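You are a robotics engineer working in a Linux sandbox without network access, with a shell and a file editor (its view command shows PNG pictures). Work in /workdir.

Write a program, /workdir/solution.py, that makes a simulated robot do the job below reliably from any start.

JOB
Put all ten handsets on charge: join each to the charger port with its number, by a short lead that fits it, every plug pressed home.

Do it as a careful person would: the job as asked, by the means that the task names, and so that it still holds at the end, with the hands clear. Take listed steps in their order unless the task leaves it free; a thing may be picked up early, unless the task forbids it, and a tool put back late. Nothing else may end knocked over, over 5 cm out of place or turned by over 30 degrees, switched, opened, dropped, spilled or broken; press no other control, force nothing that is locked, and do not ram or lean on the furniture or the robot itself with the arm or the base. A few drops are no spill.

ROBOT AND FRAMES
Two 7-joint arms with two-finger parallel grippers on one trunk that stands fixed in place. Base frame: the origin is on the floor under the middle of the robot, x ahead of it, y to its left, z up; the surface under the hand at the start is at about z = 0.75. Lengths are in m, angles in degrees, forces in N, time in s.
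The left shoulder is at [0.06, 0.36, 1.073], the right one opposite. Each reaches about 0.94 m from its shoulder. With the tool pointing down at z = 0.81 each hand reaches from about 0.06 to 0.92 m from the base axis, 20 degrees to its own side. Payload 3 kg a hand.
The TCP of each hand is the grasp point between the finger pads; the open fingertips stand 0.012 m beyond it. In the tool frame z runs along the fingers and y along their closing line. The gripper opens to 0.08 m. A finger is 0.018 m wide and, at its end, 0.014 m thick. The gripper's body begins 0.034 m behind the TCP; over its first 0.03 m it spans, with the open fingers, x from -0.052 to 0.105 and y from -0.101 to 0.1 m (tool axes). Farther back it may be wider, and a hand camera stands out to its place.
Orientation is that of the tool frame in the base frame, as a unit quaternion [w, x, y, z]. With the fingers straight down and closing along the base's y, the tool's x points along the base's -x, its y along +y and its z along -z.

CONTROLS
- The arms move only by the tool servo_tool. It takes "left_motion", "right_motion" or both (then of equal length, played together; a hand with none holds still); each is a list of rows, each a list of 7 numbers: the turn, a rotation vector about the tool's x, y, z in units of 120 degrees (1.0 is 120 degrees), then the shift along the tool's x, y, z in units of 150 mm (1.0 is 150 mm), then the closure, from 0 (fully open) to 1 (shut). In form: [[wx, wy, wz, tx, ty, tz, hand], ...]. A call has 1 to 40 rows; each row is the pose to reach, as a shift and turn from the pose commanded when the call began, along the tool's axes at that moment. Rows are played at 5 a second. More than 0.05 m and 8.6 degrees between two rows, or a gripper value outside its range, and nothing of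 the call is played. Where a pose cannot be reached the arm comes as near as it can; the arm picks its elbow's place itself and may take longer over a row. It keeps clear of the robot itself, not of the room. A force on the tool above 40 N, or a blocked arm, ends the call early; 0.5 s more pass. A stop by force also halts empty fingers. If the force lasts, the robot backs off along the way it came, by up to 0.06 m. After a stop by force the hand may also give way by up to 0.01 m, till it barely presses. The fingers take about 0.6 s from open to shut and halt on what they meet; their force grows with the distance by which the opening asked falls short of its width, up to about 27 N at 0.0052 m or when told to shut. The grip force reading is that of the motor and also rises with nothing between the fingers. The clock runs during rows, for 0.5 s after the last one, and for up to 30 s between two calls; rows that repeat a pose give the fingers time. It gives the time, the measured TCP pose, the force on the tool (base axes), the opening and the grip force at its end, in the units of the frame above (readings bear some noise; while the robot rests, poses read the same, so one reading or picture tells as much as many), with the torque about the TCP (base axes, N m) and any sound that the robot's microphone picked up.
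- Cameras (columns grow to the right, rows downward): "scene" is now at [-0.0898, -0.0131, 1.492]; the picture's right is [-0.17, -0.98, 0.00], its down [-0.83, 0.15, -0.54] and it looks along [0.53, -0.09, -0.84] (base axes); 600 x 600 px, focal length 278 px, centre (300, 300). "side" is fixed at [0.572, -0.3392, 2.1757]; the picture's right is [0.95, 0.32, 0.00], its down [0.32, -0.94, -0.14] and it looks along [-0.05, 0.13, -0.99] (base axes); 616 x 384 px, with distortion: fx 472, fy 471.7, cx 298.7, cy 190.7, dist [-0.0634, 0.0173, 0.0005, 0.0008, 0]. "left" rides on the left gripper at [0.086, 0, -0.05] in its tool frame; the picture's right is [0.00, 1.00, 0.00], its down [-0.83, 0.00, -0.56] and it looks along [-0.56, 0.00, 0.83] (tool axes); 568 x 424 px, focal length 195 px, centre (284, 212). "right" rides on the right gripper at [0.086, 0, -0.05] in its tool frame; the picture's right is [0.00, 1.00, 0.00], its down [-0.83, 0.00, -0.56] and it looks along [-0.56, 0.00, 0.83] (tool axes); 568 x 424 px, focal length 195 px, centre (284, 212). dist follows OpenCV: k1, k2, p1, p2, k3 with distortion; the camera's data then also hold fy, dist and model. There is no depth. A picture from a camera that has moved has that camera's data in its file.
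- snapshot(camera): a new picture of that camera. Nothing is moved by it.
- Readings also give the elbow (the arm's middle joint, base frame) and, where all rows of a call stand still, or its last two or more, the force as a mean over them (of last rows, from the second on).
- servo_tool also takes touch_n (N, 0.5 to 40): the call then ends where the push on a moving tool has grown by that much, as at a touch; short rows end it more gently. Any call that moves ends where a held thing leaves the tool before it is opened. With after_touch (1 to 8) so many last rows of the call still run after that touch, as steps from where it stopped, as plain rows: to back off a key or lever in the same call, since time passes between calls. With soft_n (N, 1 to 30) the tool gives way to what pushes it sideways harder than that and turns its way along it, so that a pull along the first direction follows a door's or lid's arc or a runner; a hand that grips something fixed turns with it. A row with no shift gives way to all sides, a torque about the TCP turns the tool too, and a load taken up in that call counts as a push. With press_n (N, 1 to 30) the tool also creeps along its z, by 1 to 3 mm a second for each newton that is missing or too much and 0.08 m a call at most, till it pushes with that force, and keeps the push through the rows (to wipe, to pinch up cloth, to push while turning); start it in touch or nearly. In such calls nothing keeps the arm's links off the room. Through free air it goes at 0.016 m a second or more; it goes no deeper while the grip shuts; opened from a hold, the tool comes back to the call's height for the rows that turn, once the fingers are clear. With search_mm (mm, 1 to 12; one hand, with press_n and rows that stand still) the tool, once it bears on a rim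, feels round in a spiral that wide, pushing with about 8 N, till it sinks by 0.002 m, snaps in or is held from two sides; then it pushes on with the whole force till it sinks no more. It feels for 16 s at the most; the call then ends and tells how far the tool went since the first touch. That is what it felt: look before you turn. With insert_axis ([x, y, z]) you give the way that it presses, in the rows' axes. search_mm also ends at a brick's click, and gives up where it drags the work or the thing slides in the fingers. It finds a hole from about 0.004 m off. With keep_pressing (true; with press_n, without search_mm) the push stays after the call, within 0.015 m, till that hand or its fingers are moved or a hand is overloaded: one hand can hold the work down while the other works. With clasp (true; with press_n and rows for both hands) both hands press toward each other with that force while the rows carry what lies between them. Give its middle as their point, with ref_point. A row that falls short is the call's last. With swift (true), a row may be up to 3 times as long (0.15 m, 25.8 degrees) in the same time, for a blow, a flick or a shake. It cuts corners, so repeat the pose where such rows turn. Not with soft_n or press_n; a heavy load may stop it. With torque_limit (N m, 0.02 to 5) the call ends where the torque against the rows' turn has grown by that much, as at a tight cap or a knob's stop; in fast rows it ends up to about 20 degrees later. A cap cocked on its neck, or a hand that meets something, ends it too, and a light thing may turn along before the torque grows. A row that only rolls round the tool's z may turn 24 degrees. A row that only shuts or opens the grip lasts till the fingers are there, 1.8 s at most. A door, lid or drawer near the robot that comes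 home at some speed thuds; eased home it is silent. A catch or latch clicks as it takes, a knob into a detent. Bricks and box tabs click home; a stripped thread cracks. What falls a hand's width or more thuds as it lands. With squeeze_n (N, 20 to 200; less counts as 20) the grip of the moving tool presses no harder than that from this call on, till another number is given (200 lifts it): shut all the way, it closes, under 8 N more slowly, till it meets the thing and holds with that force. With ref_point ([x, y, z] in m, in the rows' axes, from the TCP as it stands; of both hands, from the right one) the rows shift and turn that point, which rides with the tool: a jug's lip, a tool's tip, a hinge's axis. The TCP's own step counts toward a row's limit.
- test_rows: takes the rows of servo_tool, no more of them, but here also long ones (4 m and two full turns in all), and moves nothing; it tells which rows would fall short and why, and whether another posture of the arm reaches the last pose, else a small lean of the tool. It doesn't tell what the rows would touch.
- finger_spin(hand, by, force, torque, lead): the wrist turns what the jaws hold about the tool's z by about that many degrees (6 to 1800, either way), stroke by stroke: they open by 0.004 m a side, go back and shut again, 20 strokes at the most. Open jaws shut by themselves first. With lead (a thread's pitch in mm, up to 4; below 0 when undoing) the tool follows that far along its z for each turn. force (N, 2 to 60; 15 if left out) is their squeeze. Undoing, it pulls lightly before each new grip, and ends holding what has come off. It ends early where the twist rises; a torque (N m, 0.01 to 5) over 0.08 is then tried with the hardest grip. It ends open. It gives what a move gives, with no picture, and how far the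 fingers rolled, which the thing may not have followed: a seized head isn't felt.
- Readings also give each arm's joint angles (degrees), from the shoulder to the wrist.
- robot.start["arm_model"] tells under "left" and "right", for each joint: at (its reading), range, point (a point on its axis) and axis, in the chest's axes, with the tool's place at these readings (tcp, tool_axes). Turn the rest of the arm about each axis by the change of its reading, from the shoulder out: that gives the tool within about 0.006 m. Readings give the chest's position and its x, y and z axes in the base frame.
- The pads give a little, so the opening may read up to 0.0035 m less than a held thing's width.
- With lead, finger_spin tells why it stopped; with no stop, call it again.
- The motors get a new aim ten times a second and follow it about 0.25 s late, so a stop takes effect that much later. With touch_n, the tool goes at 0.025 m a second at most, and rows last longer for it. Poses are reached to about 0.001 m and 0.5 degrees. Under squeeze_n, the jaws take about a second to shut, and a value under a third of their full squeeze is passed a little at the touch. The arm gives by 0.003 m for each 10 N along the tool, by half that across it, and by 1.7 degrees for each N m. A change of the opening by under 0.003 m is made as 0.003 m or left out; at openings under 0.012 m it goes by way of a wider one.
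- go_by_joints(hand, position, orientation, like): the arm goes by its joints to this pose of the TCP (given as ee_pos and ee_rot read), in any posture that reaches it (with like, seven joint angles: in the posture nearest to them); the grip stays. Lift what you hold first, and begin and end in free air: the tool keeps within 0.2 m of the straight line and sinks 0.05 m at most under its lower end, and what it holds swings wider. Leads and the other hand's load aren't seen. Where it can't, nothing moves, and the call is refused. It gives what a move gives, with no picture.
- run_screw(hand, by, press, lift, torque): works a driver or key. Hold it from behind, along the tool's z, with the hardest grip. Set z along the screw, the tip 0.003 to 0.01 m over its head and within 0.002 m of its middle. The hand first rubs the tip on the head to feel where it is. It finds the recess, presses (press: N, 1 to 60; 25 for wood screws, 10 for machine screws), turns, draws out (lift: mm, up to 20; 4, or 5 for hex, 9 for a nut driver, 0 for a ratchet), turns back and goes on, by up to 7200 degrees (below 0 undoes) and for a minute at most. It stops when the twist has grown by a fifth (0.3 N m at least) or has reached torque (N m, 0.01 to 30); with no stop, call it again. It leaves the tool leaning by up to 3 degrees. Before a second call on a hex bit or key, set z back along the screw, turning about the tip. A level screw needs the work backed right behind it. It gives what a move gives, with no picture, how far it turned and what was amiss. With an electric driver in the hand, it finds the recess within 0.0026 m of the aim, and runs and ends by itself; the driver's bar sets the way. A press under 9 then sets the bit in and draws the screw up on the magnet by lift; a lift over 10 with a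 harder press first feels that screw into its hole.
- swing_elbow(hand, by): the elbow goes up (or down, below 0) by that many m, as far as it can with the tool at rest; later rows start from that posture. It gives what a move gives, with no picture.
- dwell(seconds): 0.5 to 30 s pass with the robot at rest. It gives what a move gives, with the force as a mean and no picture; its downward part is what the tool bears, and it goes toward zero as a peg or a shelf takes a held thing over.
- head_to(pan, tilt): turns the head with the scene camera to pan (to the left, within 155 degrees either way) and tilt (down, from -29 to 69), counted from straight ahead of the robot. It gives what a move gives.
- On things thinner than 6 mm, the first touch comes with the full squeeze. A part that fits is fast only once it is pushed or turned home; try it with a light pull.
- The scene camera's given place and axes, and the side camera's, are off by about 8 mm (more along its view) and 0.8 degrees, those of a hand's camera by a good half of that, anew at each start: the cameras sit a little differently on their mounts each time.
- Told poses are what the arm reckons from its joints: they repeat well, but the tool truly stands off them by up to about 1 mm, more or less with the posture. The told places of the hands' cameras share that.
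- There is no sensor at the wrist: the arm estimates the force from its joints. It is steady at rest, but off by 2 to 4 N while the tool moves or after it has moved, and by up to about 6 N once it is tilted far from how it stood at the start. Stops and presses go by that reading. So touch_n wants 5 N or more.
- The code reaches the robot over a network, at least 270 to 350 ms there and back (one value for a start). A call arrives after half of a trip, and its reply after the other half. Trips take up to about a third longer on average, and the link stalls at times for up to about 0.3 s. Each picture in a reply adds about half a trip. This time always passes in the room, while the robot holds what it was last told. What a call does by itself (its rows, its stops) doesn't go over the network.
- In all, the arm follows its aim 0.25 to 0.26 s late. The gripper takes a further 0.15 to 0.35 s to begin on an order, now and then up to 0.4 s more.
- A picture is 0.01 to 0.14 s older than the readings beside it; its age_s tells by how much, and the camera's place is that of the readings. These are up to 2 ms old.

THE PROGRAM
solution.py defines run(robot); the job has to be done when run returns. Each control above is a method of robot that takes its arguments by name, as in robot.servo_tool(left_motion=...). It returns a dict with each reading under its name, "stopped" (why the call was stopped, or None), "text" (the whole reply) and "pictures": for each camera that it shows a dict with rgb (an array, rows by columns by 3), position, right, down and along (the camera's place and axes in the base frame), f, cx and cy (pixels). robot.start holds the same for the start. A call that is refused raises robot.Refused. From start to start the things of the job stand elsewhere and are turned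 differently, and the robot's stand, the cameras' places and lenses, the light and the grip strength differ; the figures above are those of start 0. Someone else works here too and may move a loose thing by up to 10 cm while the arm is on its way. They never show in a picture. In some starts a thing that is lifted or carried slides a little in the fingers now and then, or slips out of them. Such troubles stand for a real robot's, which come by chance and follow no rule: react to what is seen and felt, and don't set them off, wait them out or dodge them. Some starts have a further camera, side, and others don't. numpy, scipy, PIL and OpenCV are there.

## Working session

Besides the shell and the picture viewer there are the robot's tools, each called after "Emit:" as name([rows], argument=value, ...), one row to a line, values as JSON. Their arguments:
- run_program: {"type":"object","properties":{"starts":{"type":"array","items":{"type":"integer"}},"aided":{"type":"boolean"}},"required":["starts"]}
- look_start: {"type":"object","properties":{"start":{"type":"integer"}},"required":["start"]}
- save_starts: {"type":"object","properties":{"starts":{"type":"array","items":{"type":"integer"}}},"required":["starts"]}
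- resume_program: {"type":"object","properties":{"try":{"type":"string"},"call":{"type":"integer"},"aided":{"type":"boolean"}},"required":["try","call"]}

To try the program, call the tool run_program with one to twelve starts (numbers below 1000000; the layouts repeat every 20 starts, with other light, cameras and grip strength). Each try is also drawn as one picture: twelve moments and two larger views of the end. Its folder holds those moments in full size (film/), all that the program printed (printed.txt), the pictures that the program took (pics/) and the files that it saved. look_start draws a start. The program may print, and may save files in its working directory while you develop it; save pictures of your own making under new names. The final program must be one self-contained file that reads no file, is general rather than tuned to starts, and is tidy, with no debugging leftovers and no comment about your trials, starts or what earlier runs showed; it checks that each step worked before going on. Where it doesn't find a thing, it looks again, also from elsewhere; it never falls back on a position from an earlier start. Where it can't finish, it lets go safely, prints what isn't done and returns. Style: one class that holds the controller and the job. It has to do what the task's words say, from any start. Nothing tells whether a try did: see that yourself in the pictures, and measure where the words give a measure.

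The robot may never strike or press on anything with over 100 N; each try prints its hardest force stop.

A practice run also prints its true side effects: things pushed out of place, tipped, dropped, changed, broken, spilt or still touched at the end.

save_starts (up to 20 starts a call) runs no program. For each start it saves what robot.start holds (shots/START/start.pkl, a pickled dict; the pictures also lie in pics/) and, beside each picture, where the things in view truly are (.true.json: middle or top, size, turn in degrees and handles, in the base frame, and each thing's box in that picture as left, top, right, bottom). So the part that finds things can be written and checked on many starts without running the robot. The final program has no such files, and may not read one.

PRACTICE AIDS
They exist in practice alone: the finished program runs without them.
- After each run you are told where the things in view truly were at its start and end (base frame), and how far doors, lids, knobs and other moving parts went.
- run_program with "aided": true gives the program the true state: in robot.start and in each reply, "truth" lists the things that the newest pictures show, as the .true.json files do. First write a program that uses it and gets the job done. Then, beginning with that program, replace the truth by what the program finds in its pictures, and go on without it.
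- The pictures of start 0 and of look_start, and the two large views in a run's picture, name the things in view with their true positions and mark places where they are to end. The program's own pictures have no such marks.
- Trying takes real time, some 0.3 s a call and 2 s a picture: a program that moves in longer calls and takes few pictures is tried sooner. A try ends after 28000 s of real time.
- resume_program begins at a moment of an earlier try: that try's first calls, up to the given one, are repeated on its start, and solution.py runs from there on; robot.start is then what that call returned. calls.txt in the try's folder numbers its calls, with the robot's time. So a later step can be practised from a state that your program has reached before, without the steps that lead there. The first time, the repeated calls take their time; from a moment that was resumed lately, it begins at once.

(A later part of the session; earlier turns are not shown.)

Emit:
run_program(starts=[104,106,109,111,113,117], aided=true)

```text
start 104: the program ran to its end; ended at 1973 s after 963 calls; force stops 0; side effects: none; picture: runs/053_start104/film.png
truly, at the start (base frame, m): short white lead middle [0.648, 0.159, 0.752]; wide white plug middle [0.627, 0.072, 0.754], turned -90.0 degrees; narrow white plug middle [0.669, 0.072, 0.753], turned 93.0 degrees; short black lead middle [0.333, -0.407, 0.752]; wide black plug middle [0.287, -0.329, 0.754], turned 107.0 degrees; round-pin black plug middle [0.327, -0.317, 0.754], turned -75.0 degrees; short white lead middle [0.469, 0.213, 0.752]; wide white plug middle [0.458, 0.124, 0.754], turned -84.0 degrees; narrow white plug middle [0.5, 0.129, 0.753], turned 99.0 degrees; short white lead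 middle [0.27, 0.164, 0.752]; wide white plug middle [0.289, 0.077, 0.754], turned -64.0 degrees; narrow white plug middle [0.327, 0.095, 0.753], turned 119.0 degrees; short black lead middle [0.626, -0.52, 0.753]; wide black plug middle [0.615, -0.429, 0.754], turned 84.0 degrees; round-pin black plug middle [0.657, -0.436, 0.754], turned -16.0 degrees; short white lead middle [0.59, -0.52, 0.753]
truly, at the end (base frame, m): short white lead middle [0.443, 0.043, 0.896]; wide white plug middle [0.432, 0.018, 0.789], turned -90.0 degrees; narrow white plug middle [0.509, 0.018, 0.914], turned 90.0 degrees; short black lead middle [0.475, -0.318, 0.871]; wide black plug middle [0.432, -0.286, 0.79], turned -89.0 degrees; round-pin black plug middle [0.508, -0.286, 0.884], turned -90.0 degrees; short white lead middle [0.445, -0.12, 0.904]; wide white plug middle [0.432, -0.097, 0.79], turned -89.0 degrees; narrow white plug middle [0.508, -0.096, 0.914], turned 90.0 degrees; short white lead middle [0.445, -0.297, 0.9]; wide white plug middle [0.432, -0.323, 0.79], turned -90.0 degrees; narrow white plug middle [0.508, -0.323, 0.914], turned 89.0 degrees; short black lead middle [0.473, 0.015, 0.877]; wide black plug middle [0.432, -0.02, 0.79], turned -89.0 degrees; round-pin black plug middle [0.508, -0.02, 0.884], turned 90.0 degrees; short white lead middle [0.442, -0.077, 0.907]
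[2, 2, 2, 2, 2, 2, 2, 2, 2, 2] 1972 {'snap': 20} []

start 106: the program ran to its end; ended at 2154 s after 1002 calls; force stops 0; side effects: none; picture: runs/053_start106/film.png
truly, at the start (base frame, m): short white lead middle [0.651, 0.181, 0.752]; wide white plug middle [0.625, 0.095, 0.754], turned -93.0 degrees; narrow white plug middle [0.667, 0.093, 0.753], turned 90.0 degrees; short black lead middle [0.32, -0.441, 0.752]; wide black plug middle [0.314, -0.35, 0.754], turned 80.0 degrees; round-pin black plug middle [0.356, -0.358, 0.754], turned -114.0 degrees; short white lead middle [0.454, 0.201, 0.752]; wide white plug middle [0.45, 0.111, 0.754], turned -79.0 degrees; narrow white plug middle [0.491, 0.12, 0.753], turned 104.0 degrees; short white lead middle [0.283, 0.112, 0.752]; wide white plug middle [0.311, 0.027, 0.754], turned -58.0 degrees; narrow white plug middle [0.347, 0.049, 0.753], turned 124.0 degrees; short black lead middle [0.607, -0.527, 0.752]; wide black plug middle [0.62, -0.438, 0.754], turned 64.0 degrees; round-pin black plug middle [0.659, -0.453, 0.754], turned -127.0 degrees; short white lead middle [0.6, -0.446, 0.753]
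truly, at the end (base frame, m): short white lead middle [0.434, 0.014, 0.903]; wide white plug middle [0.432, 0.017, 0.79], turned -89.0 degrees; narrow white plug middle [0.509, 0.018, 0.914], turned 90.0 degrees; short black lead middle [0.476, -0.32, 0.872]; wide black plug middle [0.432, -0.286, 0.79], turned -90.0 degrees; round-pin black plug middle [0.508, -0.286, 0.884], turned -90.0 degrees; short white lead middle [0.454, -0.091, 0.902]; wide white plug middle [0.432, -0.058, 0.79], turned -90.0 degrees; narrow white plug middle [0.508, -0.058, 0.914], turned 90.0 degrees; short white lead middle [0.445, -0.295, 0.899]; wide white plug middle [0.433, -0.324, 0.79], turned -90.0 degrees; narrow white plug middle [0.508, -0.324, 0.914], turned 89.0 degrees; short black lead middle [0.463, -0.054, 0.882]; wide black plug middle [0.432, -0.02, 0.79], turned -89.0 degrees; short white lead middle [0.475, -0.147, 0.887]; wide white plug middle [0.432, -0.172, 0.79], turned -89.0 degrees
[2, 2, 2, 2, 2, 2, 2, 2, 2, 2] 2154 {'snap': 20} []

start 109: the program ran to its end; ended at 2115 s after 1012 calls; force stops 0; side effects: none; picture: runs/053_start109/film.png
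truly, at the start (base frame, m): short white lead middle [0.592, 0.106, 0.753]; wide white plug middle [0.607, 0.017, 0.754], turned -63.0 degrees; narrow white plug middle [0.644, 0.037, 0.753], turned 145.0 degrees; short black lead middle [0.286, -0.533, 0.752]; wide black plug middle [0.295, -0.443, 0.754], turned 71.0 degrees; round-pin black plug middle [0.335, -0.456, 0.754], turned -123.0 degrees; short white lead middle [0.463, 0.231, 0.752]; wide white plug middle [0.447, 0.143, 0.754], turned -87.0 degrees; narrow white plug middle [0.489, 0.145, 0.753], turned 96.0 degrees; short white lead middle [0.339, 0.093, 0.752]; wide white plug middle [0.281, 0.024, 0.754], turned -119.0 degrees; narrow white plug middle [0.319, 0.006, 0.753], turned 66.0 degrees; short black lead middle [0.598, -0.455, 0.752]; wide black plug middle [0.603, -0.365, 0.754], turned 70.0 degrees; round-pin black plug middle [0.644, -0.377, 0.754], turned -115.0 degrees; short white lead middle [0.603, -0.541, 0.753]
truly, at the end (base frame, m): short white lead middle [0.44, -0.085, 0.901]; wide white plug middle [0.432, -0.059, 0.79], turned -90.0 degrees; narrow white plug middle [0.508, -0.058, 0.914], turned 90.0 degrees; short black lead middle [0.477, -0.321, 0.871]; wide black plug middle [0.432, -0.286, 0.79], turned -90.0 degrees; round-pin black plug middle [0.508, -0.286, 0.884], turned -89.0 degrees; short white lead middle [0.441, -0.112, 0.907]; wide white plug middle [0.432, -0.096, 0.79], turned -90.0 degrees; narrow white plug middle [0.509, -0.096, 0.914], turned 89.0 degrees; short white lead middle [0.443, -0.303, 0.901]; wide white plug middle [0.432, -0.324, 0.79], turned -90.0 degrees; narrow white plug middle [0.508, -0.324, 0.914], turned 89.0 degrees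; short black lead middle [0.47, 0.015, 0.878]; wide black plug middle [0.432, -0.02, 0.79], turned -90.0 degrees; round-pin black plug middle [0.508, -0.02, 0.883], turned 90.0 degrees; short white lead middle [0.475, -0.199, 0.895]
[2, 2, 2, 2, 2, 2, 2, 2, 2, 2] 2114 {'snap': 20} []

start 111: the program ran to its end; ended at 2074 s after 979 calls; force stops 1, the hardest at 40 N; side effects: none; picture: runs/053_start111/film.png
truly, at the start (base frame, m): short white lead middle [0.615, 0.169, 0.752]; wide white plug middle [0.615, 0.077, 0.754], turned -83.0 degrees; narrow white plug middle [0.659, 0.094, 0.754], turned -77.0 degrees; short black lead middle [0.322, -0.591, 0.752]; wide black plug middle [0.277, -0.512, 0.754], turned 106.0 degrees; round-pin black plug middle [0.318, -0.501, 0.754], turned -88.0 degrees; short white lead middle [0.513, 0.165, 0.752]; wide white plug middle [0.517, 0.076, 0.754], turned -74.0 degrees; narrow white plug middle [0.557, 0.088, 0.753], turned 109.0 degrees; short white lead middle [0.266, 0.037, 0.752]; wide white plug middle [0.275, -0.052, 0.754], turned -70.0 degrees; narrow white plug middle [0.315, -0.038, 0.753], turned 113.0 degrees; short black lead middle [0.612, -0.456, 0.752]; wide black plug middle [0.597, -0.366, 0.754], turned 80.0 degrees; round-pin black plug middle [0.639, -0.37, 0.754], turned -99.0 degrees; short white lead middle [0.575, -0.587, 0.752]
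truly, at the end (base frame, m): short white lead middle [0.445, -0.197, 0.898]; wide white plug middle [0.432, -0.222, 0.79], turned -90.0 degrees; narrow white plug middle [0.507, -0.222, 0.914], turned 89.0 degrees; short black lead middle [0.473, -0.367, 0.871]; wide black plug middle [0.432, -0.336, 0.79], turned -89.0 degrees; round-pin black plug middle [0.508, -0.336, 0.884], turned -90.0 degrees; short white lead middle [0.439, -0.143, 0.907]; wide white plug middle [0.432, -0.146, 0.79], turned -90.0 degrees; narrow white plug middle [0.508, -0.146, 0.914], turned 89.0 degrees; short white lead middle [0.443, -0.374, 0.88]; wide white plug middle [0.432, -0.374, 0.79], turned -89.0 degrees; narrow white plug middle [0.507, -0.374, 0.914], turned 89.0 degrees; short black lead middle [0.476, -0.294, 0.871]; wide black plug middle [0.432, -0.26, 0.79], turned -90.0 degrees; round-pin black plug middle [0.508, -0.26, 0.884], turned -90.0 degrees; short white lead middle [0.467, -0.143, 0.896]
[2, 2, 2, 2, 2, 2, 2, 2, 2, 2] 2073 {'snap': 20} []

start 113: the program ran to its end; ended at 1816 s after 880 calls; force stops 0; side effects: none; picture: runs/053_start113/film.png
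truly, at the start (base frame, m): short white lead middle [0.769, 0.152, 0.752]; wide white plug middle [0.724, 0.075, 0.754], turned -113.0 degrees; narrow white plug middle [0.764, 0.061, 0.753], turned 69.0 degrees; short black lead middle [0.454, -0.532, 0.753]; wide black plug middle [0.393, -0.465, 0.755], turned 121.0 degrees; round-pin black plug middle [0.429, -0.446, 0.754], turned -27.0 degrees; short white lead middle [0.599, 0.205, 0.752]; wide white plug middle [0.584, 0.117, 0.754], turned -86.0 degrees; narrow white plug middle [0.626, 0.12, 0.753], turned 97.0 degrees; short white lead middle [0.366, 0.065, 0.752]; wide white plug middle [0.387, -0.022, 0.754], turned -63.0 degrees; narrow white plug middle [0.424, -0.003, 0.753], turned 122.0 degrees; short black lead middle [0.688, -0.632, 0.753]; wide black plug middle [0.667, -0.544, 0.754], turned 88.0 degrees; round-pin black plug middle [0.71, -0.544, 0.754], turned -6.0 degrees; short white lead middle [0.674, -0.564, 0.752]
truly, at the end (base frame, m): short white lead middle [0.54, -0.127, 0.907]; wide white plug middle [0.532, -0.109, 0.79], turned -89.0 degrees; narrow white plug middle [0.609, -0.108, 0.914], turned 90.0 degrees; short black lead middle [0.551, -0.365, 0.885]; wide black plug middle [0.532, -0.336, 0.79], turned 90.0 degrees; round-pin black plug middle [0.608, -0.336, 0.883], turned -90.0 degrees; short white lead middle [0.564, -0.185, 0.898]; wide white plug middle [0.531, -0.147, 0.79], turned 91.0 degrees; narrow white plug middle [0.607, -0.146, 0.914], turned 90.0 degrees; short white lead middle [0.568, -0.419, 0.887]; wide white plug middle [0.532, -0.374, 0.79], turned 90.0 degrees; narrow white plug middle [0.608, -0.375, 0.914], turned 90.0 degrees; short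 black lead middle [0.566, -0.109, 0.882]; wide black plug middle [0.532, -0.07, 0.79], turned -89.0 degrees; round-pin black plug middle [0.608, -0.07, 0.883], turned -90.0 degrees; short white lead middle [0.568, -0.07, 0.896]
[2, 2, 2, 2, 2, 2, 2, 2, 2, 2] 1816 {'snap': 20, 'thud': 1} []

start 117: the program ran to its end; ended at 2145 s after 1035 calls; force stops 0; side effects: none; picture: runs/053_start117/film.png
truly, at the start (base frame, m): short white lead middle [0.656, 0.244, 0.752]; wide white plug middle [0.611, 0.167, 0.754], turned -104.0 degrees; narrow white plug middle [0.664, 0.152, 0.753], turned 101.0 degrees; short black lead middle [0.363, -0.414, 0.752]; wide black plug middle [0.316, -0.336, 0.754], turned 104.0 degrees; round-pin black plug middle [0.356, -0.324, 0.754], turned -81.0 degrees; short white lead middle [0.49, 0.205, 0.752]; wide white plug middle [0.504, 0.105, 0.754], turned -39.0 degrees; narrow white plug middle [0.546, 0.148, 0.753], turned 61.0 degrees; short white lead middle [0.288, 0.079, 0.752]; wide white plug middle [0.283, -0.01, 0.754], turned -80.0 degrees; narrow white plug middle [0.324, -0.002, 0.753], turned 103.0 degrees; short black lead middle [0.606, -0.445, 0.752]; wide black plug middle [0.611, -0.355, 0.754], turned 69.0 degrees; round-pin black plug middle [0.651, -0.366, 0.754], turned -120.0 degrees; short white lead middle [0.564, -0.546, 0.752]
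truly, at the end (base frame, m): short white lead middle [0.457, -0.094, 0.895]; wide white plug middle [0.432, -0.058, 0.79], turned -89.0 degrees; narrow white plug middle [0.508, -0.058, 0.914], turned 90.0 degrees; short black lead middle [0.478, -0.248, 0.871]; wide black plug middle [0.432, -0.21, 0.789], turned -90.0 degrees; short white lead middle [0.445, -0.122, 0.904]; wide white plug middle [0.432, -0.096, 0.79], turned -89.0 degrees; narrow white plug middle [0.509, -0.096, 0.914], turned 90.0 degrees; short white lead middle [0.441, -0.306, 0.903]; wide white plug middle [0.432, -0.324, 0.79], turned -89.0 degrees; narrow white plug middle [0.509, -0.324, 0.914], turned 89.0 degrees; short black lead middle [0.475, -0.171, 0.871]; wide black plug middle [0.432, -0.134, 0.79], turned -90.0 degrees; round-pin black plug middle [0.508, -0.134, 0.884], turned -90.0 degrees; short white lead middle [0.44, 0.019, 0.903]; wide white plug middle [0.432, 0.018, 0.79], turned -89.0 degrees
[2, 2, 2, 2, 2, 2, 2, 2, 2, 2] 2145 {'snap': 20} []
```

```bash
cd /workdir; cat dev/lg.sh; for s in 104 106 109 111 113 117; do echo "== $s"; grep -n "SETBACK\|thud\|pop\|STOP.*force\|lay_anew" runs/053_start$s/log.txt | cut -c1-230; grep VERDICT runs/053_start$s/log.txt | tail -1; done
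```

```text
#!/bin/bash
# short log: dev/lg.sh rundir  (events only)
python3 - "$@" <<'P'
import sys,re
n=0;w=int(sys.argv[2]) if len(sys.argv)>2 else 130;out=[]
for l in open(f'/workdir/runs/{sys.argv[1]}/log.txt'):
    l=l0=l.rstrip()
    if l.startswith('#'):
        n=int(l.split()[0][1:])
        if 'press=' in l:
            m=re.search(r'p=\[[^,]*, [^,]*, ([^\]]*)\]',l); d=re.search(r' : (\[.*?\])',l); out[-1]+=' [%s%.1f%s%s]'%('' if 'searc' in l else 'R',float(m.group(1))*1000,' %.0f,%.0f,%.0f'%tuple(1000*v for v in eval(d.group(1))) if d and 'snap' not in l else '','+' if 'snap' in l else '')
        elif 'STOP' in l or 'heard' in l: out.append('   #%d %s'%(n,re.sub(r' q=\[[^\]]*\]','',l.split('|',1)[-1])[:w]))
        continue
    l=re.sub(r'(\d\.\d\d\d)\d',r'\1',l); l=re.sub(r'[\[\]<>]|(?<=\D)0(?=\.)','',l[3:]).join([l[:3],'']) if 0 else l; l=(lambda x:x)(l.replace(' [None None]','').replace(' 1.090]','').replace(' 0.900]',''))
    if re.match(r'>+ (plug_in_wide|fetch|pick|lay_anew|lay_out|set_down|restage|drag)|!',l):
        l=re.sub(r'^>+ ','',l).replace('plug_in_','').replace('SETBACK in ','')
        out.append('%d %s'%(n,l[:w]))
    elif re.match(r'<+ (pick|hand_over)',l): out[-1]+=' w'+(re.findall(r' w ([\d.]+)',l0)+['...--'])[0][3:]
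print('\n'.join(out))
P
== 104
< VERDICT 1w:789/0 1n:914/0 2w:790/1 2r:884/0 4w:790/2 4n:914/0 9w:790/1 9r:884/1 10w:790/3 10n:914/0
== 106
788:!!! SETBACK in fetch stopped in row 9 (right hand): the held thing left the tool; the commanded pose is now the measured one
1220:!!! SETBACK in fetch the fingers shut on nothing
< VERDICT 1w:790/2 1n:914/0 2w:790/0 2r:884/0 3w:790/0 3n:914/0 9w:790/0 9r:884/1 10w:790/3 10n:914/0
== 109
1348:!!! SETBACK in hand_over the plug was not taken over
< VERDICT 2w:790/1 2r:883/0 3w:790/2 3n:914/1 4w:790/1 4n:914/0 9w:790/1 9r:884/1 10w:790/0 10n:914/0
== 111
759:#544 t=1171.0 r=948 servo touch=14 right=7 | p=[0.3107, -0.0345, 0.7628] w=0.0254 F=[1.3, -0.8, -0.2] q=[45, 21, 4, 151, -11, 8, -53] STOP  7 (right hand): the force on the tool passed its limit at 40 N (the readings are from 
760:!!! SETBACK in pick stopped in row 7 (right hand): the force on the tool passed its limit at 40 N (the readings are from after the stop); the commanded pose is now the measured one
< VERDICT 4w:790/0 4n:914/0 6w:790/1 6n:914/0 7w:790/0 7r:884/1 9w:790/0 9r:884/1 10w:790/0 10n:914/1
== 113
647:#467 t=950.2 r=770 servo right=19 | p=[0.3942, -0.0891, 0.9131] w=0.0000 F=[3.0, 0.1, -1.4] q=[27, -4, 12, 150, 2, 34, -34] STOP  7 (right hand): the held thing left the tool heard: thud
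648:!!! SETBACK in plug_in_wide stopped in row 7 (right hand): the held thing left the tool; the commanded pose is now the measured one
< VERDICT 2w:790/0 2r:883/0 3w:790/2 3n:914/0 4w:790/2 4n:914/0 9w:790/0 9r:883/0 10w:790/1 10n:914/0
== 117
931:!!! SETBACK in hand_over the plug has slipped
1268:!!! SETBACK in fetch stopped in row 5 (right hand): the held thing left the tool; the commanded pose is now the measured one
< VERDICT 3w:790/0 3n:914/0 4w:790/0 4n:914/0 5w:790/1 5r:884/2 7w:789/0 7r:884/2 10w:790/1 10n:914/0
```

View /workdir/runs/053_start113/film.png

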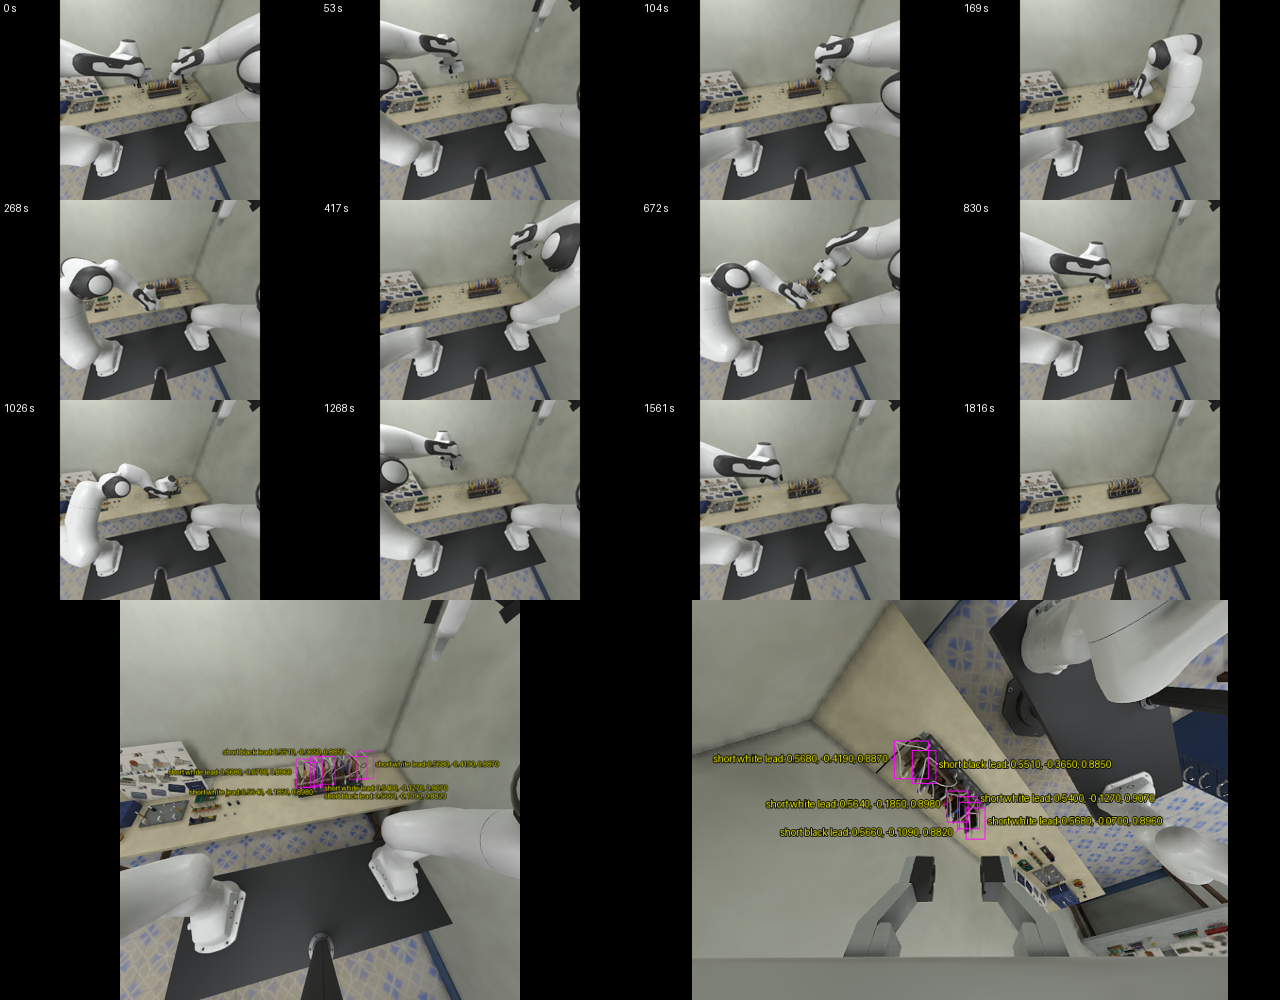

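```bash
cd /workdir; sed -n 745,790p runs/053_start111/log.txt | cut -c1-250; head -40 runs/053_start111/log.txt | grep -v '^#' | cut -c1-300
```

```text
#536 t=1156.3 r=939 go_by hand=right | p=[0.3945, -0.1033, 1.0598] w=0.0324 F=[1.0, 1.4, 2.3] q=[25, -11, 8, 130, 12, 78, 28] 
#537 t=1157.8 r=940 servo right=3 | p=[0.396, -0.1048, 0.9435] w=0.0324 F=[1.8, 1.9, 0.6] q=[25, -1, 8, 138, 13, 60, 25] 
#538 t=1157.8 r=941 snaps camer=right 
<<<< scan [<w wide 0.89 (0.3099,-0.0346) 295 c20>] [None None]
>>> choose_plug [white]
<<< choose_plug <w wide 0.89 (0.3099,-0.0346) 295 c20> [None None]
>>> pick [right <w wide 0.89 (0.3099,-0.0346) 295 c20> 1.090]
>>>> look_closely [right <w wide 0.89 (0.3099,-0.0346) 295 c20> <>]
#539 t=1160.5 r=943 servo right=3 | p=[0.3957, -0.1039, 1.0598] w=0.0324 F=[0.7, 0.2, 0.4] q=[24, -11, 8, 130, 12, 78, 27] 
#540 t=1163.9 r=944 go_by hand=right | p=[0.3109, -0.0363, 1.0602] w=0.0324 F=[2.0, -0.5, 1.3] q=[43, -24, 9, 144, 4, 59, -66] 
#541 t=1165.8 r=945 servo right=5 | p=[0.3098, -0.0354, 0.8382] w=0.0324 F=[1.8, 0.2, 0.9] q=[42, 6, 10, 154, -3, 20, -61] 
#542 t=1165.8 r=946 snaps camer=right 
<<<< look_closely <w wide 0.88 (0.3096,-0.0333) 293 c10> [None None]
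#543 t=1168.5 r=947 servo right=4 | p=[0.3104, -0.0354, 0.7832] w=0.0254 F=[-0.6, -1.5, 0.3] q=[44, 17, 6, 152, -10, 11, -54] 
#544 t=1171.0 r=948 servo touch=14 right=7 | p=[0.3107, -0.0345, 0.7628] w=0.0254 F=[1.3, -0.8, -0.2] q=[45, 21, 4, 151, -11, 8, -53] STOP  7 (right hand): the force on the tool passed its limit at 40 N (the readings are from after the stop)
!!! SETBACK in pick stopped in row 7 (right hand): the force on the tool passed its limit at 40 N (the readings are from after the stop); the commanded pose is now the measured one
> recover [<slot 6>]
#545 t=1172.1 r=948 servo left_=1 | p=[0.3602, 0.4001, 1.4005] w=0.0281 F=[1.7, -0.4, -1.8] q=[-5, -34, -2, 101, -1, 113, -56] 
#546 t=1173.2 r=949 servo right=1 | p=[0.3108, -0.0344, 0.7629] w=0.0254 F=[1.3, -1.0, -0.3] q=[45, 21, 4, 151, -11, 8, -53] 
#547 t=1175.1 r=949 servo right=5 | p=[0.3105, -0.0344, 0.8527] w=0.0254 F=[0.4, 0.6, -0.6] q=[39, 3, 13, 154, -2, 22, -60] 
#548 t=1176.9 r=950 servo right=5 | p=[0.3107, -0.0342, 1.0606] w=0.0254 F=[1.6, 0.6, 1.1] q=[40, -24, 12, 144, 5, 59, -66] 
#549 t=1179.3 r=951 go_by hand=right | p=[0.3597, -0.4003, 1.4] w=0.0254 F=[-0.1, 0.4, 0.1] q=[-5, -34, -2, 101, -1, 113, -56] 
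> plug_in_wide [<slot 6>]
>> take_lead [right white]
>>> choose_plug [white]
>>>> scan [front 0]
#550 t=1182.5 r=952 go_by hand=right | p=[0.3952, -0.1037, 1.0599] w=0.0254 F=[1.9, 0.5, 0.9] q=[25, -11, 7, 130, 12, 78, 28] 
#551 t=1183.9 r=953 servo right=3 | p=[0.396, -0.1036, 0.9437] w=0.0324 F=[1.2, 0.1, 2.6] q=[25, -1, 8, 138, 13, 60, 25] 
#552 t=1183.9 r=954 snaps camer=right 
<<<< scan [<w wide 0.89 (0.3099,-0.0345) 295 c20>] [None None]
<<< choose_plug <w wide 0.89 (0.3099,-0.0345) 295 c20> [None None]
>>> pick [right <w wide 0.89 (0.3099,-0.0345) 295 c20> 1.090]
>>>> look_closely [right <w wide 0.89 (0.3099,-0.0345) 295 c20> <>]
#553 t=1186.8 r=956 servo right=3 | p=[0.3963, -0.1037, 1.06] w=0.0324 F=[1.0, -0.8, 1.4] q=[24, -11, 8, 131, 12, 77, 28] 
#554 t=1189.8 r=957 go_by hand=right | p=[0.3104, -0.036, 1.0602] w=0.0324 F=[1.7, 0.5, -0.5] q=[42, -24, 10, 144, 4, 59, -55] 
#555 t=1191.7 r=957 servo right=5 | p=[0.3106, -0.0368, 0.8384] w=0.0324 F=[0.9, -0.9, 1.4] q=[40, 6, 11, 154, -3, 20, -49] 
#556 t=1191.7 r=958 snaps camer=right 
<<<< look_closely <w wide 0.88 (0.3109,-0.0328) 294 c10> [None None]
#557 t=1194.4 r=959 servo right=4 | p=[0.3118, -0.0347, 0.7828] w=0.0293 F=[1.5, 0.1, 0.8] q=[43, 17, 7, 152, -11, 11, -42] 
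#558 t=1196.7 r=960 servo touch=14 right=7 | p=[0.3109, -0.0352, 0.7631] w=0.0293 F=[1.9, 1.5, 0.8] q=[45, 21, 5, 151, -13, 8, -40] 
#559 t=1198.2 r=961 servo right=1 | p=[0.3111, -0.035, 0.7633] w=0.0152 F=[1.6, 1.4, 0.7] q=[45, 21, 5, 152, -13, 7, -40] 
<<< pick True [None <held wide face [-0.0021  0.      0.0091] w 0.0152>]
<< take_lead False [None <held wide face [-0.0021  0.      0.0091] w 0.0152>]
#560 t=1203.0 r=965 servo right=19 | p=[0.3574, -0.0369, 1.0644] w=0.0152 F=[0.4, 0.0, -0.4] q=[56, -29, -14, 157, 56, 30, -92] 
>> hand_over [right]
#561 t=1206.4 r=969 go_by hand=left | p=[0.3991, 0.0509, 1.1391] w=0.0281 F=[3.3, -0.6, 0.7] q=[53, -34, -8, 157, 44, 14, 13] 
> survey []
[ 0.4316 -0.2037  0.    ] -0.026358213428684496 {'left': array([ 0.0028,  0.0046,  0.0066, -0.0033,  0.0119, -0.0059]), 'right': array([ 0.001 , -0.0014,  0.0131,  0.0046,  0.0025,  0.0005])} [('white', array([0.0766, 0.1721, 0.902 ])), ('black', array([0.076 , 0.1334, 0.874 ])), ('white', array([0.
> plug_in_wide [<slot 9>]
>> take_lead [right black]
>>> choose_plug [black]
>>>> scan [left back 0]
<<<< scan [<w wide 0.93 (0.5203,0.0642) 287 c56> <w white 0.88 (0.5607,0.0769) 286 c56> <w wide 0.86 (0.6173,0.0647) 282 c56> <b black edge 0.81 (0.6533,-0.0296) 260 c56> <b wide 0.81 (0.6125,-0.0236) 260 c56> <w white edge 0.79 (0.6599,0.0834) 281 c56>] [None None]
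>>>> scan [left front 0]
```

```bash
cd /workdir; for s in 104 106 109 111 113 117; do echo "== $s"; dev/lg.sh 053_start$s 70 | grep -o "\[.*\]$" | grep -v "<" | awk 'length>28' | head -12; done; cat dev/off.py | head -60
```

```text
== 104
== 106
== 109
== 111
== 113
== 117
import pickle,glob,json,time,sys,os,copy,traceback
exec(''.join(open(f).read() for f in sorted(glob.glob('/workdir/src/[a-y]_*.py')))+open('/workdir/dev/dbg.py').read())
np.set_printoptions(precision=4,suppress=True,linewidth=170)
def rundir(d):
    d=str(d); g=glob.glob(f'/workdir/runs/{d}') or sorted(glob.glob(f'/workdir/runs/{d.zfill(3)}_*')); return g[0]
def draw(plan,plugs,z=1.0):
    im=plan.rgb.copy(); im[~plan.seen]//=2; im=cv2.resize(im,None,fx=z,fy=z,interpolation=cv2.INTER_CUBIC)
    for p in plugs:
        L,w,t,tip=PLUGS[p.kind][:4]; h=(t if p.on_edge else w)/2+0.002
        o=np.array([[0,h],[tip+0.002,0],[0,-h],[-L,-h],[-L,h]])
        q=((placed(np.array([[*p.face[:2],p.yaw]]),o)[0]-plan.low)/plan.step+0.5)[:,::-1]*z-0.5
        col=(255,0,0) if p.kind=='wide' else (0,0,255)
        cv2.polylines(im,[np.round(q*8).astype(np.int32)],True,col,1,cv2.LINE_AA,3)
        for c in p.cable: cv2.circle(im,tuple(int(v) for v in (c[:2]-plan.low)[::-1]/plan.step*z),1,(0,200,0),-1)
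        cv2.putText(im,'%d%s'%(p.score*100,'e' if p.on_edge else ''),tuple(int(v) for v in q[3]+[6,0]),0,0.4,col,1)
    return im
def pics(d):
    """call number -> picture file"""
    d=rundir(d); G=sorted(glob.glob(d+'/pics/*.png'),key=lambda g:int(os.path.basename(g).split('_')[0]))
    N=[int(l.split()[0][1:]) for l in open(d+'/log.txt') if l.startswith('#') and ' snaps ' in l]
    return dict(zip(N,G[len(G)-len(N):]))
def views(d,tag=None,hand=None,n=None):
    out=[]; P=pics(d); d=rundir(d)
    for f in sorted(glob.glob(d+'/v*.pkl')):
        k=int(f[-8:-4])
        if n is not None and k not in np.atleast_1d(n): continue
        v=Thing(**pickle.load(open(f,'rb'))); v.n=k; v.run=d
        if (tag and v.tag not in tag.split()) or (hand and v.hand!=hand): continue
        v.file=P[k]; v.rgb=cv2.imread(v.file)[...,::-1].copy(); c=np.zeros(v.rgb.shape[:2],np.uint8); c[2:v.clear+2,2:-2]=1; v.clear=c
        out.append(v)
    return out
def job(v=None,start=0):
    j=ChargingJob(Thing(start=pickle.load(open(f'/workdir/shots/{start}/start.pkl','rb'))))
    if v is not None: j.origin,j.yaw=v.origin,v.yaw
    return j
def tile(ims,cols,out='/workdir/tmp/m.png',z=1):
    h=max(i.shape[0] for i in ims);w=max(i.shape[1] for i in ims); W=np.zeros((h*-(-len(ims)//cols),w*cols,3),np.uint8)
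    for k,i in enumerate(ims): W[k//cols*h:k//cols*h+i.shape[0],k%cols*w:k%cols*w+i.shape[1]]=i
    cv2.imwrite(out,cv2.resize(W[...,::-1],None,fx=z,fy=z,interpolation=cv2.INTER_AREA if z<1 else cv2.INTER_CUBIC))
def show(d,ns,cols=3,z=1,out='/workdir/tmp/m.png'):
    P=pics(d); ims=[]
    for n in (ns if not isinstance(ns,tuple) else [k for k in P if ns[0]<=k<=ns[1]]):
        im=cv2.imread(P[n])[...,::-1].copy()
        if im.shape[0]==600: im=cv2.resize(im[130:400,110:472],(568,424),interpolation=cv2.INTER_CUBIC)
        cv2.putText(im,'%d %s'%(n,P[n].split('_')[-1][:-4]),(4,16),0,0.55,(255,255,0),2); ims.append(im)
    tile(ims,cols,out,z)
```

```bash
cd /workdir; grep -H "STOP.*passed its limit" runs/0[345]*/log.txt | sed 's/runs\///; s/\/log.txt//; s/the force on the tool passed its limit//; s/(the readings are from after the stop)//' | cut -c1-200 | tail -30; for s in 104 106 109 111 113 117; do echo "== $s"; dev/lg.sh 053_start$s 60 | grep -o "\[[R0-9][0-9.]* .*$\|\[R.*$" | head -12; done
```

```text
037_start54:#379 t=844.8 r=899 servo left_=3 | p=[0.3276, 0.032, 0.9885] w=0.0325 F=[-0.9, 1.3, 2.4] q=[60, -21, -12, 161, 126, 26, -147] STOP  2 (right hand):  at 40 N  (hand on the other arm)
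037_start54:#762 t=1665.7 r=1600 servo left_=31 | p=[0.3237, 0.0439, 1.0334] w=0.0000 F=[-1.6, 0.6, -0.7] q=[41, -21, 9, 146, 4, 55, 91] STOP  12 (left hand):  at 40 N  heard: thud, thud
037_start55:#706 t=1549.0 r=1578 servo left_=2 | p=[0.3262, 0.0409, 1.0466] w=0.0319 F=[-0.4, 0.1, 0.6] q=[10, -41, 39, 162, 88, 41, -92] STOP  2 (right hand):  at 40 N  (hand on the other arm)
037_start56:#525 t=1196.1 r=1206 servo left_=4 | p=[0.3428, 0.0818, 0.9914] w=0.0323 F=[2.4, 1.4, -1.1] q=[-87, 51, 105, 168, -34, 14, -39] STOP  4 (right hand):  at 40 N  (hand on the other arm)
037_start56:#733 t=1672.0 r=1649 servo left_=2 | p=[0.3213, 0.0432, 1.0423] w=0.0323 F=[1.6, 0.2, -1.8] q=[-110, 34, 165, 167, 60, 8, -79] STOP  2 (left hand):  at 40 N  (hand on the other arm)
053_start111:#544 t=1171.0 r=948 servo touch=14 right=7 | p=[0.3107, -0.0345, 0.7628] w=0.0254 F=[1.3, -0.8, -0.2] q=[45, 21, 4, 151, -11, 8, -53] STOP  7 (right hand):  at 40 N 
== 104
[929.8 -8,-0,-5] [R931.1] [925.9 -9,1,-4] [R923.8+]
[930.2 -3,-3,-3] [R926.1+]
== 106
[801.3 -1,1,-6] [R799.4+]
[929.2 0,-1,-3] [R925.7+]
[931.8 -4,3,-2] [R927.6+]
== 109
[801.2 -1,0,-6] [R798.9+]
== 111
== 113
[810.5 -6,-0,-2] [R800.8+]
== 117
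```

```bash
cd /workdir; cat src/b_vision.py; cat src/*.py | awk 'length>120' | wc -l; which pyflakes flake8 pycodestyle black ruff; python3 -c "import pyflakes" 
```

```text
# ---------------------------------------------------------------- vision

def project(view, points):
    q = (np.asarray(points) - view.p) @ view.R
    return q[..., :2] / np.maximum(q[..., 2:], 1e-3) * view.f + view.c


def remounted(view, mount):
    """The view as it truly is, given its camera's shift and turn from the told place."""
    p, R = view.told
    return Thing(**{**vars(view), 'p': p + R @ mount[:3], 'R': R @ Rotation.from_rotvec(mount[3:]).as_matrix()})


def sample(image, pixels, border=0):
    flat = np.asarray(pixels, np.float32).reshape(-1, 2)
    padded = np.resize(flat, (-(-len(flat) // 1024), 1024, 2))
    values = cv2.remap(image, padded, None, cv2.INTER_LINEAR, borderValue=(border,) * 4)
    return values.reshape(-1, *image.shape[2:])[:len(flat)].reshape(pixels.shape[:-1] + image.shape[2:])


def find_pads(rgb):
    """Pixel centres of the two dark finger pads against a plain ground, or None."""
    grey = cv2.GaussianBlur(rgb.astype(np.float32).mean(2), (0, 0), 0.7)
    top, blobs, square = 245, [], np.ones((5, 5))
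    for left, right in ((120, 250), (318, 448)):
        window = grey[top:372, left:right]
        smooth = cv2.blur(window, (15, 15))
        core = np.unravel_index(smooth.argmin(), smooth.shape)
        dark = window < 0.6 * smooth[core] + 0.4 * np.median(window)
        labels = cv2.connectedComponents(cv2.morphologyEx(dark.astype(np.uint8), cv2.MORPH_OPEN, square))[1]
        blob = cv2.morphologyEx((labels == labels[core]).astype(np.uint8), cv2.MORPH_CLOSE, square)
        rows, columns = np.nonzero(blob)
        blobs.append((columns.mean() + left, rows.mean() + top, len(rows)))
    (u0, v0, n0), (u1, v1, n1) = blobs
    sound = abs(v0 - v1) < 6 and abs(n0 - n1) < 0.15 * n0 and 0.033 < n0 / (u1 - u0) ** 2 < 0.056
    return np.array([[u0, v0], [u1, v1]]) if sound else None


def plan_view(view, low, high, z, step):
    """The picture laid flat on the plane at height z: rows run along x, columns along y."""
    xs, ys = np.arange(low[0], high[0], step), np.arange(low[1], high[1], step)
    points = grid(xs, ys, [z]).reshape(len(xs), len(ys), 3)
    pixels = project(view, points).astype(np.float32)
    rgb = cv2.remap(view.rgb, pixels, None, cv2.INTER_CUBIC)
    seen = cv2.remap(view.clear, pixels, None, cv2.INTER_NEAREST) > 0
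    return Thing(rgb=rgb, seen=seen, points=points, low=np.array(low[:2], float), step=step, eye=view.p)


def at(plan, image, points, border=0):
    return sample(image, ((points[..., :2] - plan.low) / plan.step)[..., ::-1], border)


def mark_leads(plan):
    """Give the plan its marks: how white, how black and how unlike the table each point is."""
    rgb = plan.rgb.copy()
    rgb[~plan.seen] = np.median(rgb[plan.seen], 0)
    scale = plan.step / 0.002
    ground = cv2.medianBlur(cv2.resize(rgb, None, fx=scale, fy=scale, interpolation=cv2.INTER_AREA), 29)
    ground = np.log(cv2.resize(ground.astype(np.float32), rgb.shape[1::-1]) + 8)
    change = np.log(cv2.GaussianBlur(rgb.astype(np.float32), (0, 0), 0.6) + 8) - ground
    bluer = change[..., 2] - change[..., :2].mean(2)
    black = np.clip((np.clip(bluer, 0, 0.3) * 0.8 - change.mean(2) - 0.3) / 0.45, 0, 1)
    light = np.clip((change[..., 2] + 0.2) / 0.2, 0, 1)
    reach = np.ones((round(0.025 / plan.step) | 1,) * 2)
    peak = cv2.dilate(cv2.GaussianBlur(bluer * light * plan.seen, (0, 0), 0.0012 / plan.step), reach)
    neutral = np.clip((bluer / np.clip(cv2.blur(peak, reach.shape), 0.09, 0.3) - 0.25) / 0.5, 0, 1)
    white = neutral * light
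    plan.marks = np.dstack([white, black, np.maximum(neutral, black)]) * plan.seen[..., None].astype(np.float32)
    plan.anything = plan.marks[..., 2].copy()
    plan.thick = cv2.morphologyEx(plan.anything, cv2.MORPH_OPEN, cv2.getStructuringElement(cv2.MORPH_ELLIPSE, (7, 7)))


def plug_pattern(kind, on_edge, colour):
    """Sample points (along, across; from the middle of the body) and their weight for each mark. Seen aslant, a
    plug shows its sides: so also how far each point then moves outward, and how high over the middle it lies."""
    length, width, thick, tip, tip_width, tip_thick = np.array(PLUGS[kind]) * 1000
    if on_edge:
        width, thick, tip_width, tip_thick = thick, width, tip_thick, tip_width
    end, half, tip_half, own = length / 2, width / 2, tip_width / 2, COLOURS.index(colour)

    def band(u0, u1, v0, v1, mark, weight, spread, lift=(0, 0)):
        us = np.linspace(u0, u1, max(2, round((u1 - u0) / 3.5) + 1))
        vs = np.linspace(v0, v1, max(2, round((v1 - v0) / 2.5) + 1))
        points = grid(us, np.r_[-vs, vs])
        weights = np.tile(np.eye(3)[mark] * weight / len(points), (len(points), 1))
        return points / 1000, weights, np.sign(points) * spread / 2000, np.ones_like(points) * lift / 2000

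    parts = [band(1 - end, end - 1, 0.5, half - 0.7, own, 0.35, (0, 0), (thick, thick)),
             band(1 - end, end - 1, half - 2, half - 0.7, own, 0.3, (0, thick), (thick, 0)),
             band(0.7 - end, 2.5 - end, 0.5, half - 0.7, own, 0.08, (thick, 0)),
             band(-end - 22, -end - 1, 0.1, 0.7, own, 0.15, (0, 0)),
             band(end + 1, end + tip - 0.7, 0.1, max(tip_half - 1, 0.3), 2, 0.12, (tip_thick, 0)),
             band(-end, end, half + 0.7, half + 3, own, -0.6, (0, thick)),
             band(-end - 6, -end - 0.7, 3.5, max(half, 5), own, -0.3, (thick, 0)),
             band(-end - 22, -end - 8, 4.5, 7, own, -0.1, (0, 0)),
             band(end + tip + 0.7, end + tip + 4, 0.1, half, own, -0.25, (tip_thick, 0)),
             band(end + 0.7, end + tip, tip_half + 1.5, half + 2, own, -0.1, (thick, tip_thick))]
    return [np.vstack(column) for column in zip(*parts)]


def placed(poses, offsets):
    """Where points given along and across a thing lie, for each of its poses (x, y, heading in degrees)."""
    c, s = np.cos(np.radians(poses[:, 2:])), np.sin(np.radians(poses[:, 2:]))
    u, v = offsets[..., 0], offsets[..., 1]
    return np.stack([poses[:, :1] + c * u - s * v, poses[:, 1:2] + s * u + c * v], -1)


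def shapes_of(colours):
    return [(kind, on_edge, colour) for colour in colours for kind in (colour, 'wide') for on_edge in (False, True)]


def find_plugs(plan, shapes, least):
    """The plugs of these shapes (kind, on edge, colour) in a marked plan, best match first."""
    found = []
    stride, size = round(0.003 / plan.step), round(0.005 / plan.step) | 1
    for kind, on_edge, colour in shapes:
        offsets, weights, spread, lift = plug_pattern(kind, on_edge, colour)
        height = PLUGS[kind][1 if on_edge else 2] / 2

        def rate(poses):
            slant = (poses[:, :2] - plan.eye[:2]) / (plan.eye[2] - TABLE)
            own_slant = placed(np.c_[0 * slant, -poses[:, 2]], slant[:, None])
            points = placed(poses, offsets + spread * np.abs(own_slant) + lift * own_slant)
            points = points + slant[:, None] * (height + TABLE - plan.points[0, 0, 2])
            return at(plan, plan.marks, points).reshape(len(poses), -1) @ weights.ravel()

        solid = cv2.blur(plan.marks[..., COLOURS.index(colour)], (size, size))[::stride, ::stride]
        seeds = plan.points[::stride, ::stride][solid > 0.55][:1500, :2]
        if not len(seeds):
            continue
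        poses = [np.c_[seeds, np.full(len(seeds), yaw)] for yaw in range(0, 360, 15)]
        poses, scores = np.vstack(poses), np.concatenate([rate(p) for p in poses])
        for _ in range(16):
            if not len(poses) or scores.max() < least - 0.15:
                break
            pose = poses[scores.argmax()]
            far = np.linalg.norm(poses[:, :2] - pose[:2], axis=1) > 0.008
            poses, scores = poses[far], scores[far]
            trials = [pose, pose + [0, 0, 180]]
            for reach in (1.5, 1.5, 0.7, 0.3):
                moves = grid(*[np.arange(-2, 3)] * 3) * [0.001, 0.001, 3] * reach
                trials = [(t + moves)[rate(t + moves).argmax()] for t in trials]
            results = rate(np.array(trials))
            x, y, yaw = trials[results.argmax()]
            middle = np.array([x, y, TABLE + height])
            found.append(Thing(kind=kind, on_edge=on_edge, colour=colour, score=results.max(), yaw=yaw % 360,
                               middle=middle, face=middle + heading(yaw) * PLUGS[kind][0] / 2, plan=plan))
    kept = []
    for plug in sorted(found, key=lambda p: -p.score):
        if plug.score > least and all(np.linalg.norm(plug.middle - k.middle) > 0.011 for k in kept):
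            plug.cable = follow_cable(plan, plug)
            kept.append(plug)
    return kept


def follow_cable(plan, plug):
    """Poses (x, y, heading) every CABLE_STEP along the cable from a plug's rear, as far as it can be followed."""
    mark = np.ascontiguousarray(plan.marks[..., COLOURS.index(plug.colour)])
    ahead = np.arange(1, 7) * 0.002
    line, flanks = grid(ahead, [0]), grid(ahead, [-0.005, 0.005])
    rear = plug.middle - heading(plug.yaw) * (PLUGS[plug.kind][0] / 2 + 0.004)
    pose, path, misses = np.array([*rear[:2], plug.yaw + 180]), [], 0
    bends = np.arange(-30, 31, 5)
    while len(path) < 56 and misses < 3:
        poses = pose + np.outer(bends, [0, 0, 1])
        scores = at(plan, mark, placed(poses, line)).mean(1) - 0.5 * at(plan, mark, placed(poses, flanks)).mean(1)
        best = (scores - 0.004 * np.abs(bends)).argmax()
        pose = poses[best] + heading(poses[best, 2]) * CABLE_STEP
        misses = misses + 1 if scores[best] < 0.22 else 0
        path.append(pose)
    return np.reshape(path[:len(path) - misses], (-1, 3))


def course(plug):
    """Points on the bench along a plug and its cable."""
    points = np.vstack([plug.face[:2], plug.middle[:2], plug.cable[:, :2]])
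    return np.c_[points, np.full(len(points), TABLE)]


def covered(plug):
    """The points at which a cable of the other colour passes over a plug's lead."""
    points, own = course(plug)[1:], COLOURS.index(plug.colour)
    points = np.vstack([points[:-1] + np.diff(points, axis=0) * share for share in np.arange(0, 1, 0.2)] + [points])
    marks = at(plug.plan, plug.plan.marks, points)
    return points[marks[:, 1 - own] - marks[:, own] > 0.5]


def contact(plug, other):
    """Over what length two plugs' cables run together: much for the ends of one lead, a little where leads cross."""
    return CABLE_STEP * (distances(course(plug), course(other)) < 0.005).sum()


def one_lead(plug, other):
    """Whether these are two ends of one lead, or two sightings of one end."""
    same = np.linalg.norm(plug.middle - other.middle) < 0.01
    return plug.colour == other.colour and (same or contact(plug, other) > 0.05)


def distances(points, others):
    """How far each point lies from the nearest of the others, seen from above."""
    return np.linalg.norm(points[:, None, :2] - others[:, :2], axis=2).min(1, initial=1.0)


def clutter(plan, grip):
    """How much lies under the open fingers at a grip, or between them beside what they are to take."""
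    p, R = grip.pose
    across = np.arange(0.0005, grip.opening / 2 + 0.018, 0.001)
    offsets = grid(np.arange(-0.011, 0.0115, 0.001), np.r_[-across[::-1], across], [0.008])
    own = (abs(offsets[:, 1]) < grip.opening / 2 + 0.001) & (abs(offsets @ R.T @ grip.across) < grip.half + 0.005)
    marks = (at(plan, plan.thick if grip.lift else plan.anything, p + offsets @ R.T) * ~own).reshape(23, -1)
    return 14 * max(0, cv2.blur(marks, (4, 4)).max() - 0.4) + np.clip(marks - 0.3, 0, 1).sum() / 31


def table_likeness(plan):
    """1 where the plan is about as light and as yellow as the table, 0 where it is far darker or greyer."""
    log = np.log(cv2.GaussianBlur(plan.rgb.astype(np.float32), (0, 0), 1.0) + 8)
    light, yellow = log.mean(2), log[..., :2].mean(2) - log[..., 2]
    ahead = plan.seen & (np.abs(plan.points[..., :2] - [0.48, -0.1]) < [0.2, 0.35]).all(2)
    table = ahead & (light > np.median(light[ahead]))
    return np.minimum(np.clip((light - np.median(light[table]) + 0.8) / 0.35, 0, 1),
                      np.clip((yellow - np.median(yellow[table]) + 0.18) / 0.1, 0, 1))


def find_charger(view):
    """Rough (x, y, heading in degrees) of the middle of the row of ports: a dark bar on the light table."""
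    plan = plan_view(view, (0.1, -0.7), (0.9, 0.5), (TABLE + PORT_Z) / 2, 0.002)
    light = table_likeness(plan)
    end = PITCH * (COUNT - 1) / 2 + 0.025
    along, deep = np.linspace(-end + 0.01, end - 0.01, 16), [-0.02, -0.008, 0.004]
    pairs = [(grid([-0.045, -0.034], along), grid([-0.022, 0.008], along))]
    pairs += [(grid(deep, [s * (end + 0.006), s * (end + 0.03)]), grid(deep, [s * (end - 0.006), s * (end - 0.03)]))
              for s in (-1, 1)]

    def rate(poses):
        steps = np.array([at(plan, light, placed(poses, outer)).mean(1) - at(plan, light, placed(poses, inner)).mean(1)
                          for outer, inner in pairs])
        return steps.min(0) + 0.5 * steps.mean(0)

    poses = grid(np.arange(0.3, 0.7, 0.006), np.arange(-0.35, 0.15, 0.008), np.arange(-12, 13, 3))
    poses = poses[rate(poses).argmax()] + grid(*[np.arange(-4, 5)] * 3) * [0.0015, 0.002, 0.5]
    scores = rate(poses)
    return poses[scores.argmax()] if scores.max() > 0.7 else None


def hole_plan(view, low, high, z, kind):
    """A plan whose score tells how much darker a hole of this kind would be there than each of its four sides."""
    plan = plan_view(view, low, high, z, 0.0004)
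    light = np.log(plan.rgb.max(2).astype(np.float32) + 12)
    half_x, half_y = np.array(HOLES[kind]) / 2
    x, y = np.meshgrid(*[np.arange(-24, 25) * plan.step] * 2, indexing='ij')

    def mean(area):
        return cv2.filter2D(light, -1, area.astype(np.float32) / area.sum())

    sides = [mean((s * u > a) & (s * u < a + 0.0016) & (np.abs(v) < b))
             for u, v, a, b in ((x, y, half_x, 0.7 * half_y), (y, x, half_y, 0.8 * half_x)) for s in (-1, 1)]
    inside = mean((np.abs(x) < half_x - 0.0004) & (np.abs(y) < half_y - 0.0005))
    score = 0.6 * np.min(sides, 0) + 0.4 * np.mean(sides, 0) - inside
    plan.score = cv2.GaussianBlur(score, (0, 0), 1.5) * plan.seen
    return plan


def best_hole(plan, point, reach):
    """The best scoring point of a hole plan within reach of point, and its score (0 on the window's border)."""
    offsets = grid(*[np.linspace(-reach, reach, 41)] * 2)
    scores = at(plan, plan.score, point[:2] + offsets)
    offset = offsets[scores.argmax()]
    return np.r_[point[:2] + offset, plan.points[0, 0, 2]], scores.max() * (np.abs(offset).max() < reach)


def sight_hole(views, about, kind, reach):
    """The best hole of this kind near a point, and its score, for each view from nearly over it."""
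    return [best_hole(hole_plan(view, about - 0.02, about + 0.02, about[2], kind), about, reach)
            for view in views if abs(view.p - about)[1] < 0.11]


def port_row():
    return np.c_[np.zeros(COUNT), PITCH * ((COUNT - 1) / 2 - np.arange(COUNT))]


def find_ports(view, rough):
    """Sightings (index, point) of the charger's ports near a rough (x, y, heading)."""
    plan = hole_plan(view, rough[:2] - [0.08, 0.22], rough[:2] + [0.08, 0.22], PORT_Z, 'wide')
    blurred = cv2.GaussianBlur(np.clip(plan.score, 0, 0.3), (0, 0), 2)
    poses = rough + grid(np.arange(-0.012, 0.0125, 0.001), np.arange(-0.018, 0.0185, 0.001), np.arange(-5, 5.1, 0.25))
    rows = placed(poses, port_row())
    row = rows[at(plan, blurred, rows).sum(1).argmax()]
    holes = [best_hole(plan, point, 0.003) for point in row]
    return [(i, point) for i, (point, score) in enumerate(holes) if score > 0.08]

13which: no pyflakes in (/usr/local/sbin:/usr/local/bin:/usr/sbin:/usr/bin:/sbin:/bin)
which: no flake8 in (/usr/local/sbin:/usr/local/bin:/usr/sbin:/usr/bin:/sbin:/bin)
which: no pycodestyle in (/usr/local/sbin:/usr/local/bin:/usr/sbin:/usr/bin:/sbin:/bin)
which: no black in (/usr/local/sbin:/usr/local/bin:/usr/sbin:/usr/bin:/sbin:/bin)
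which: no ruff in (/usr/local/sbin:/usr/local/bin:/usr/sbin:/usr/bin:/sbin:/bin)
Traceback (most recent call last):
  File "<string>", line 1, in <module>
    import pyflakes
ModuleNotFoundError: No module named 'pyflakes'
```

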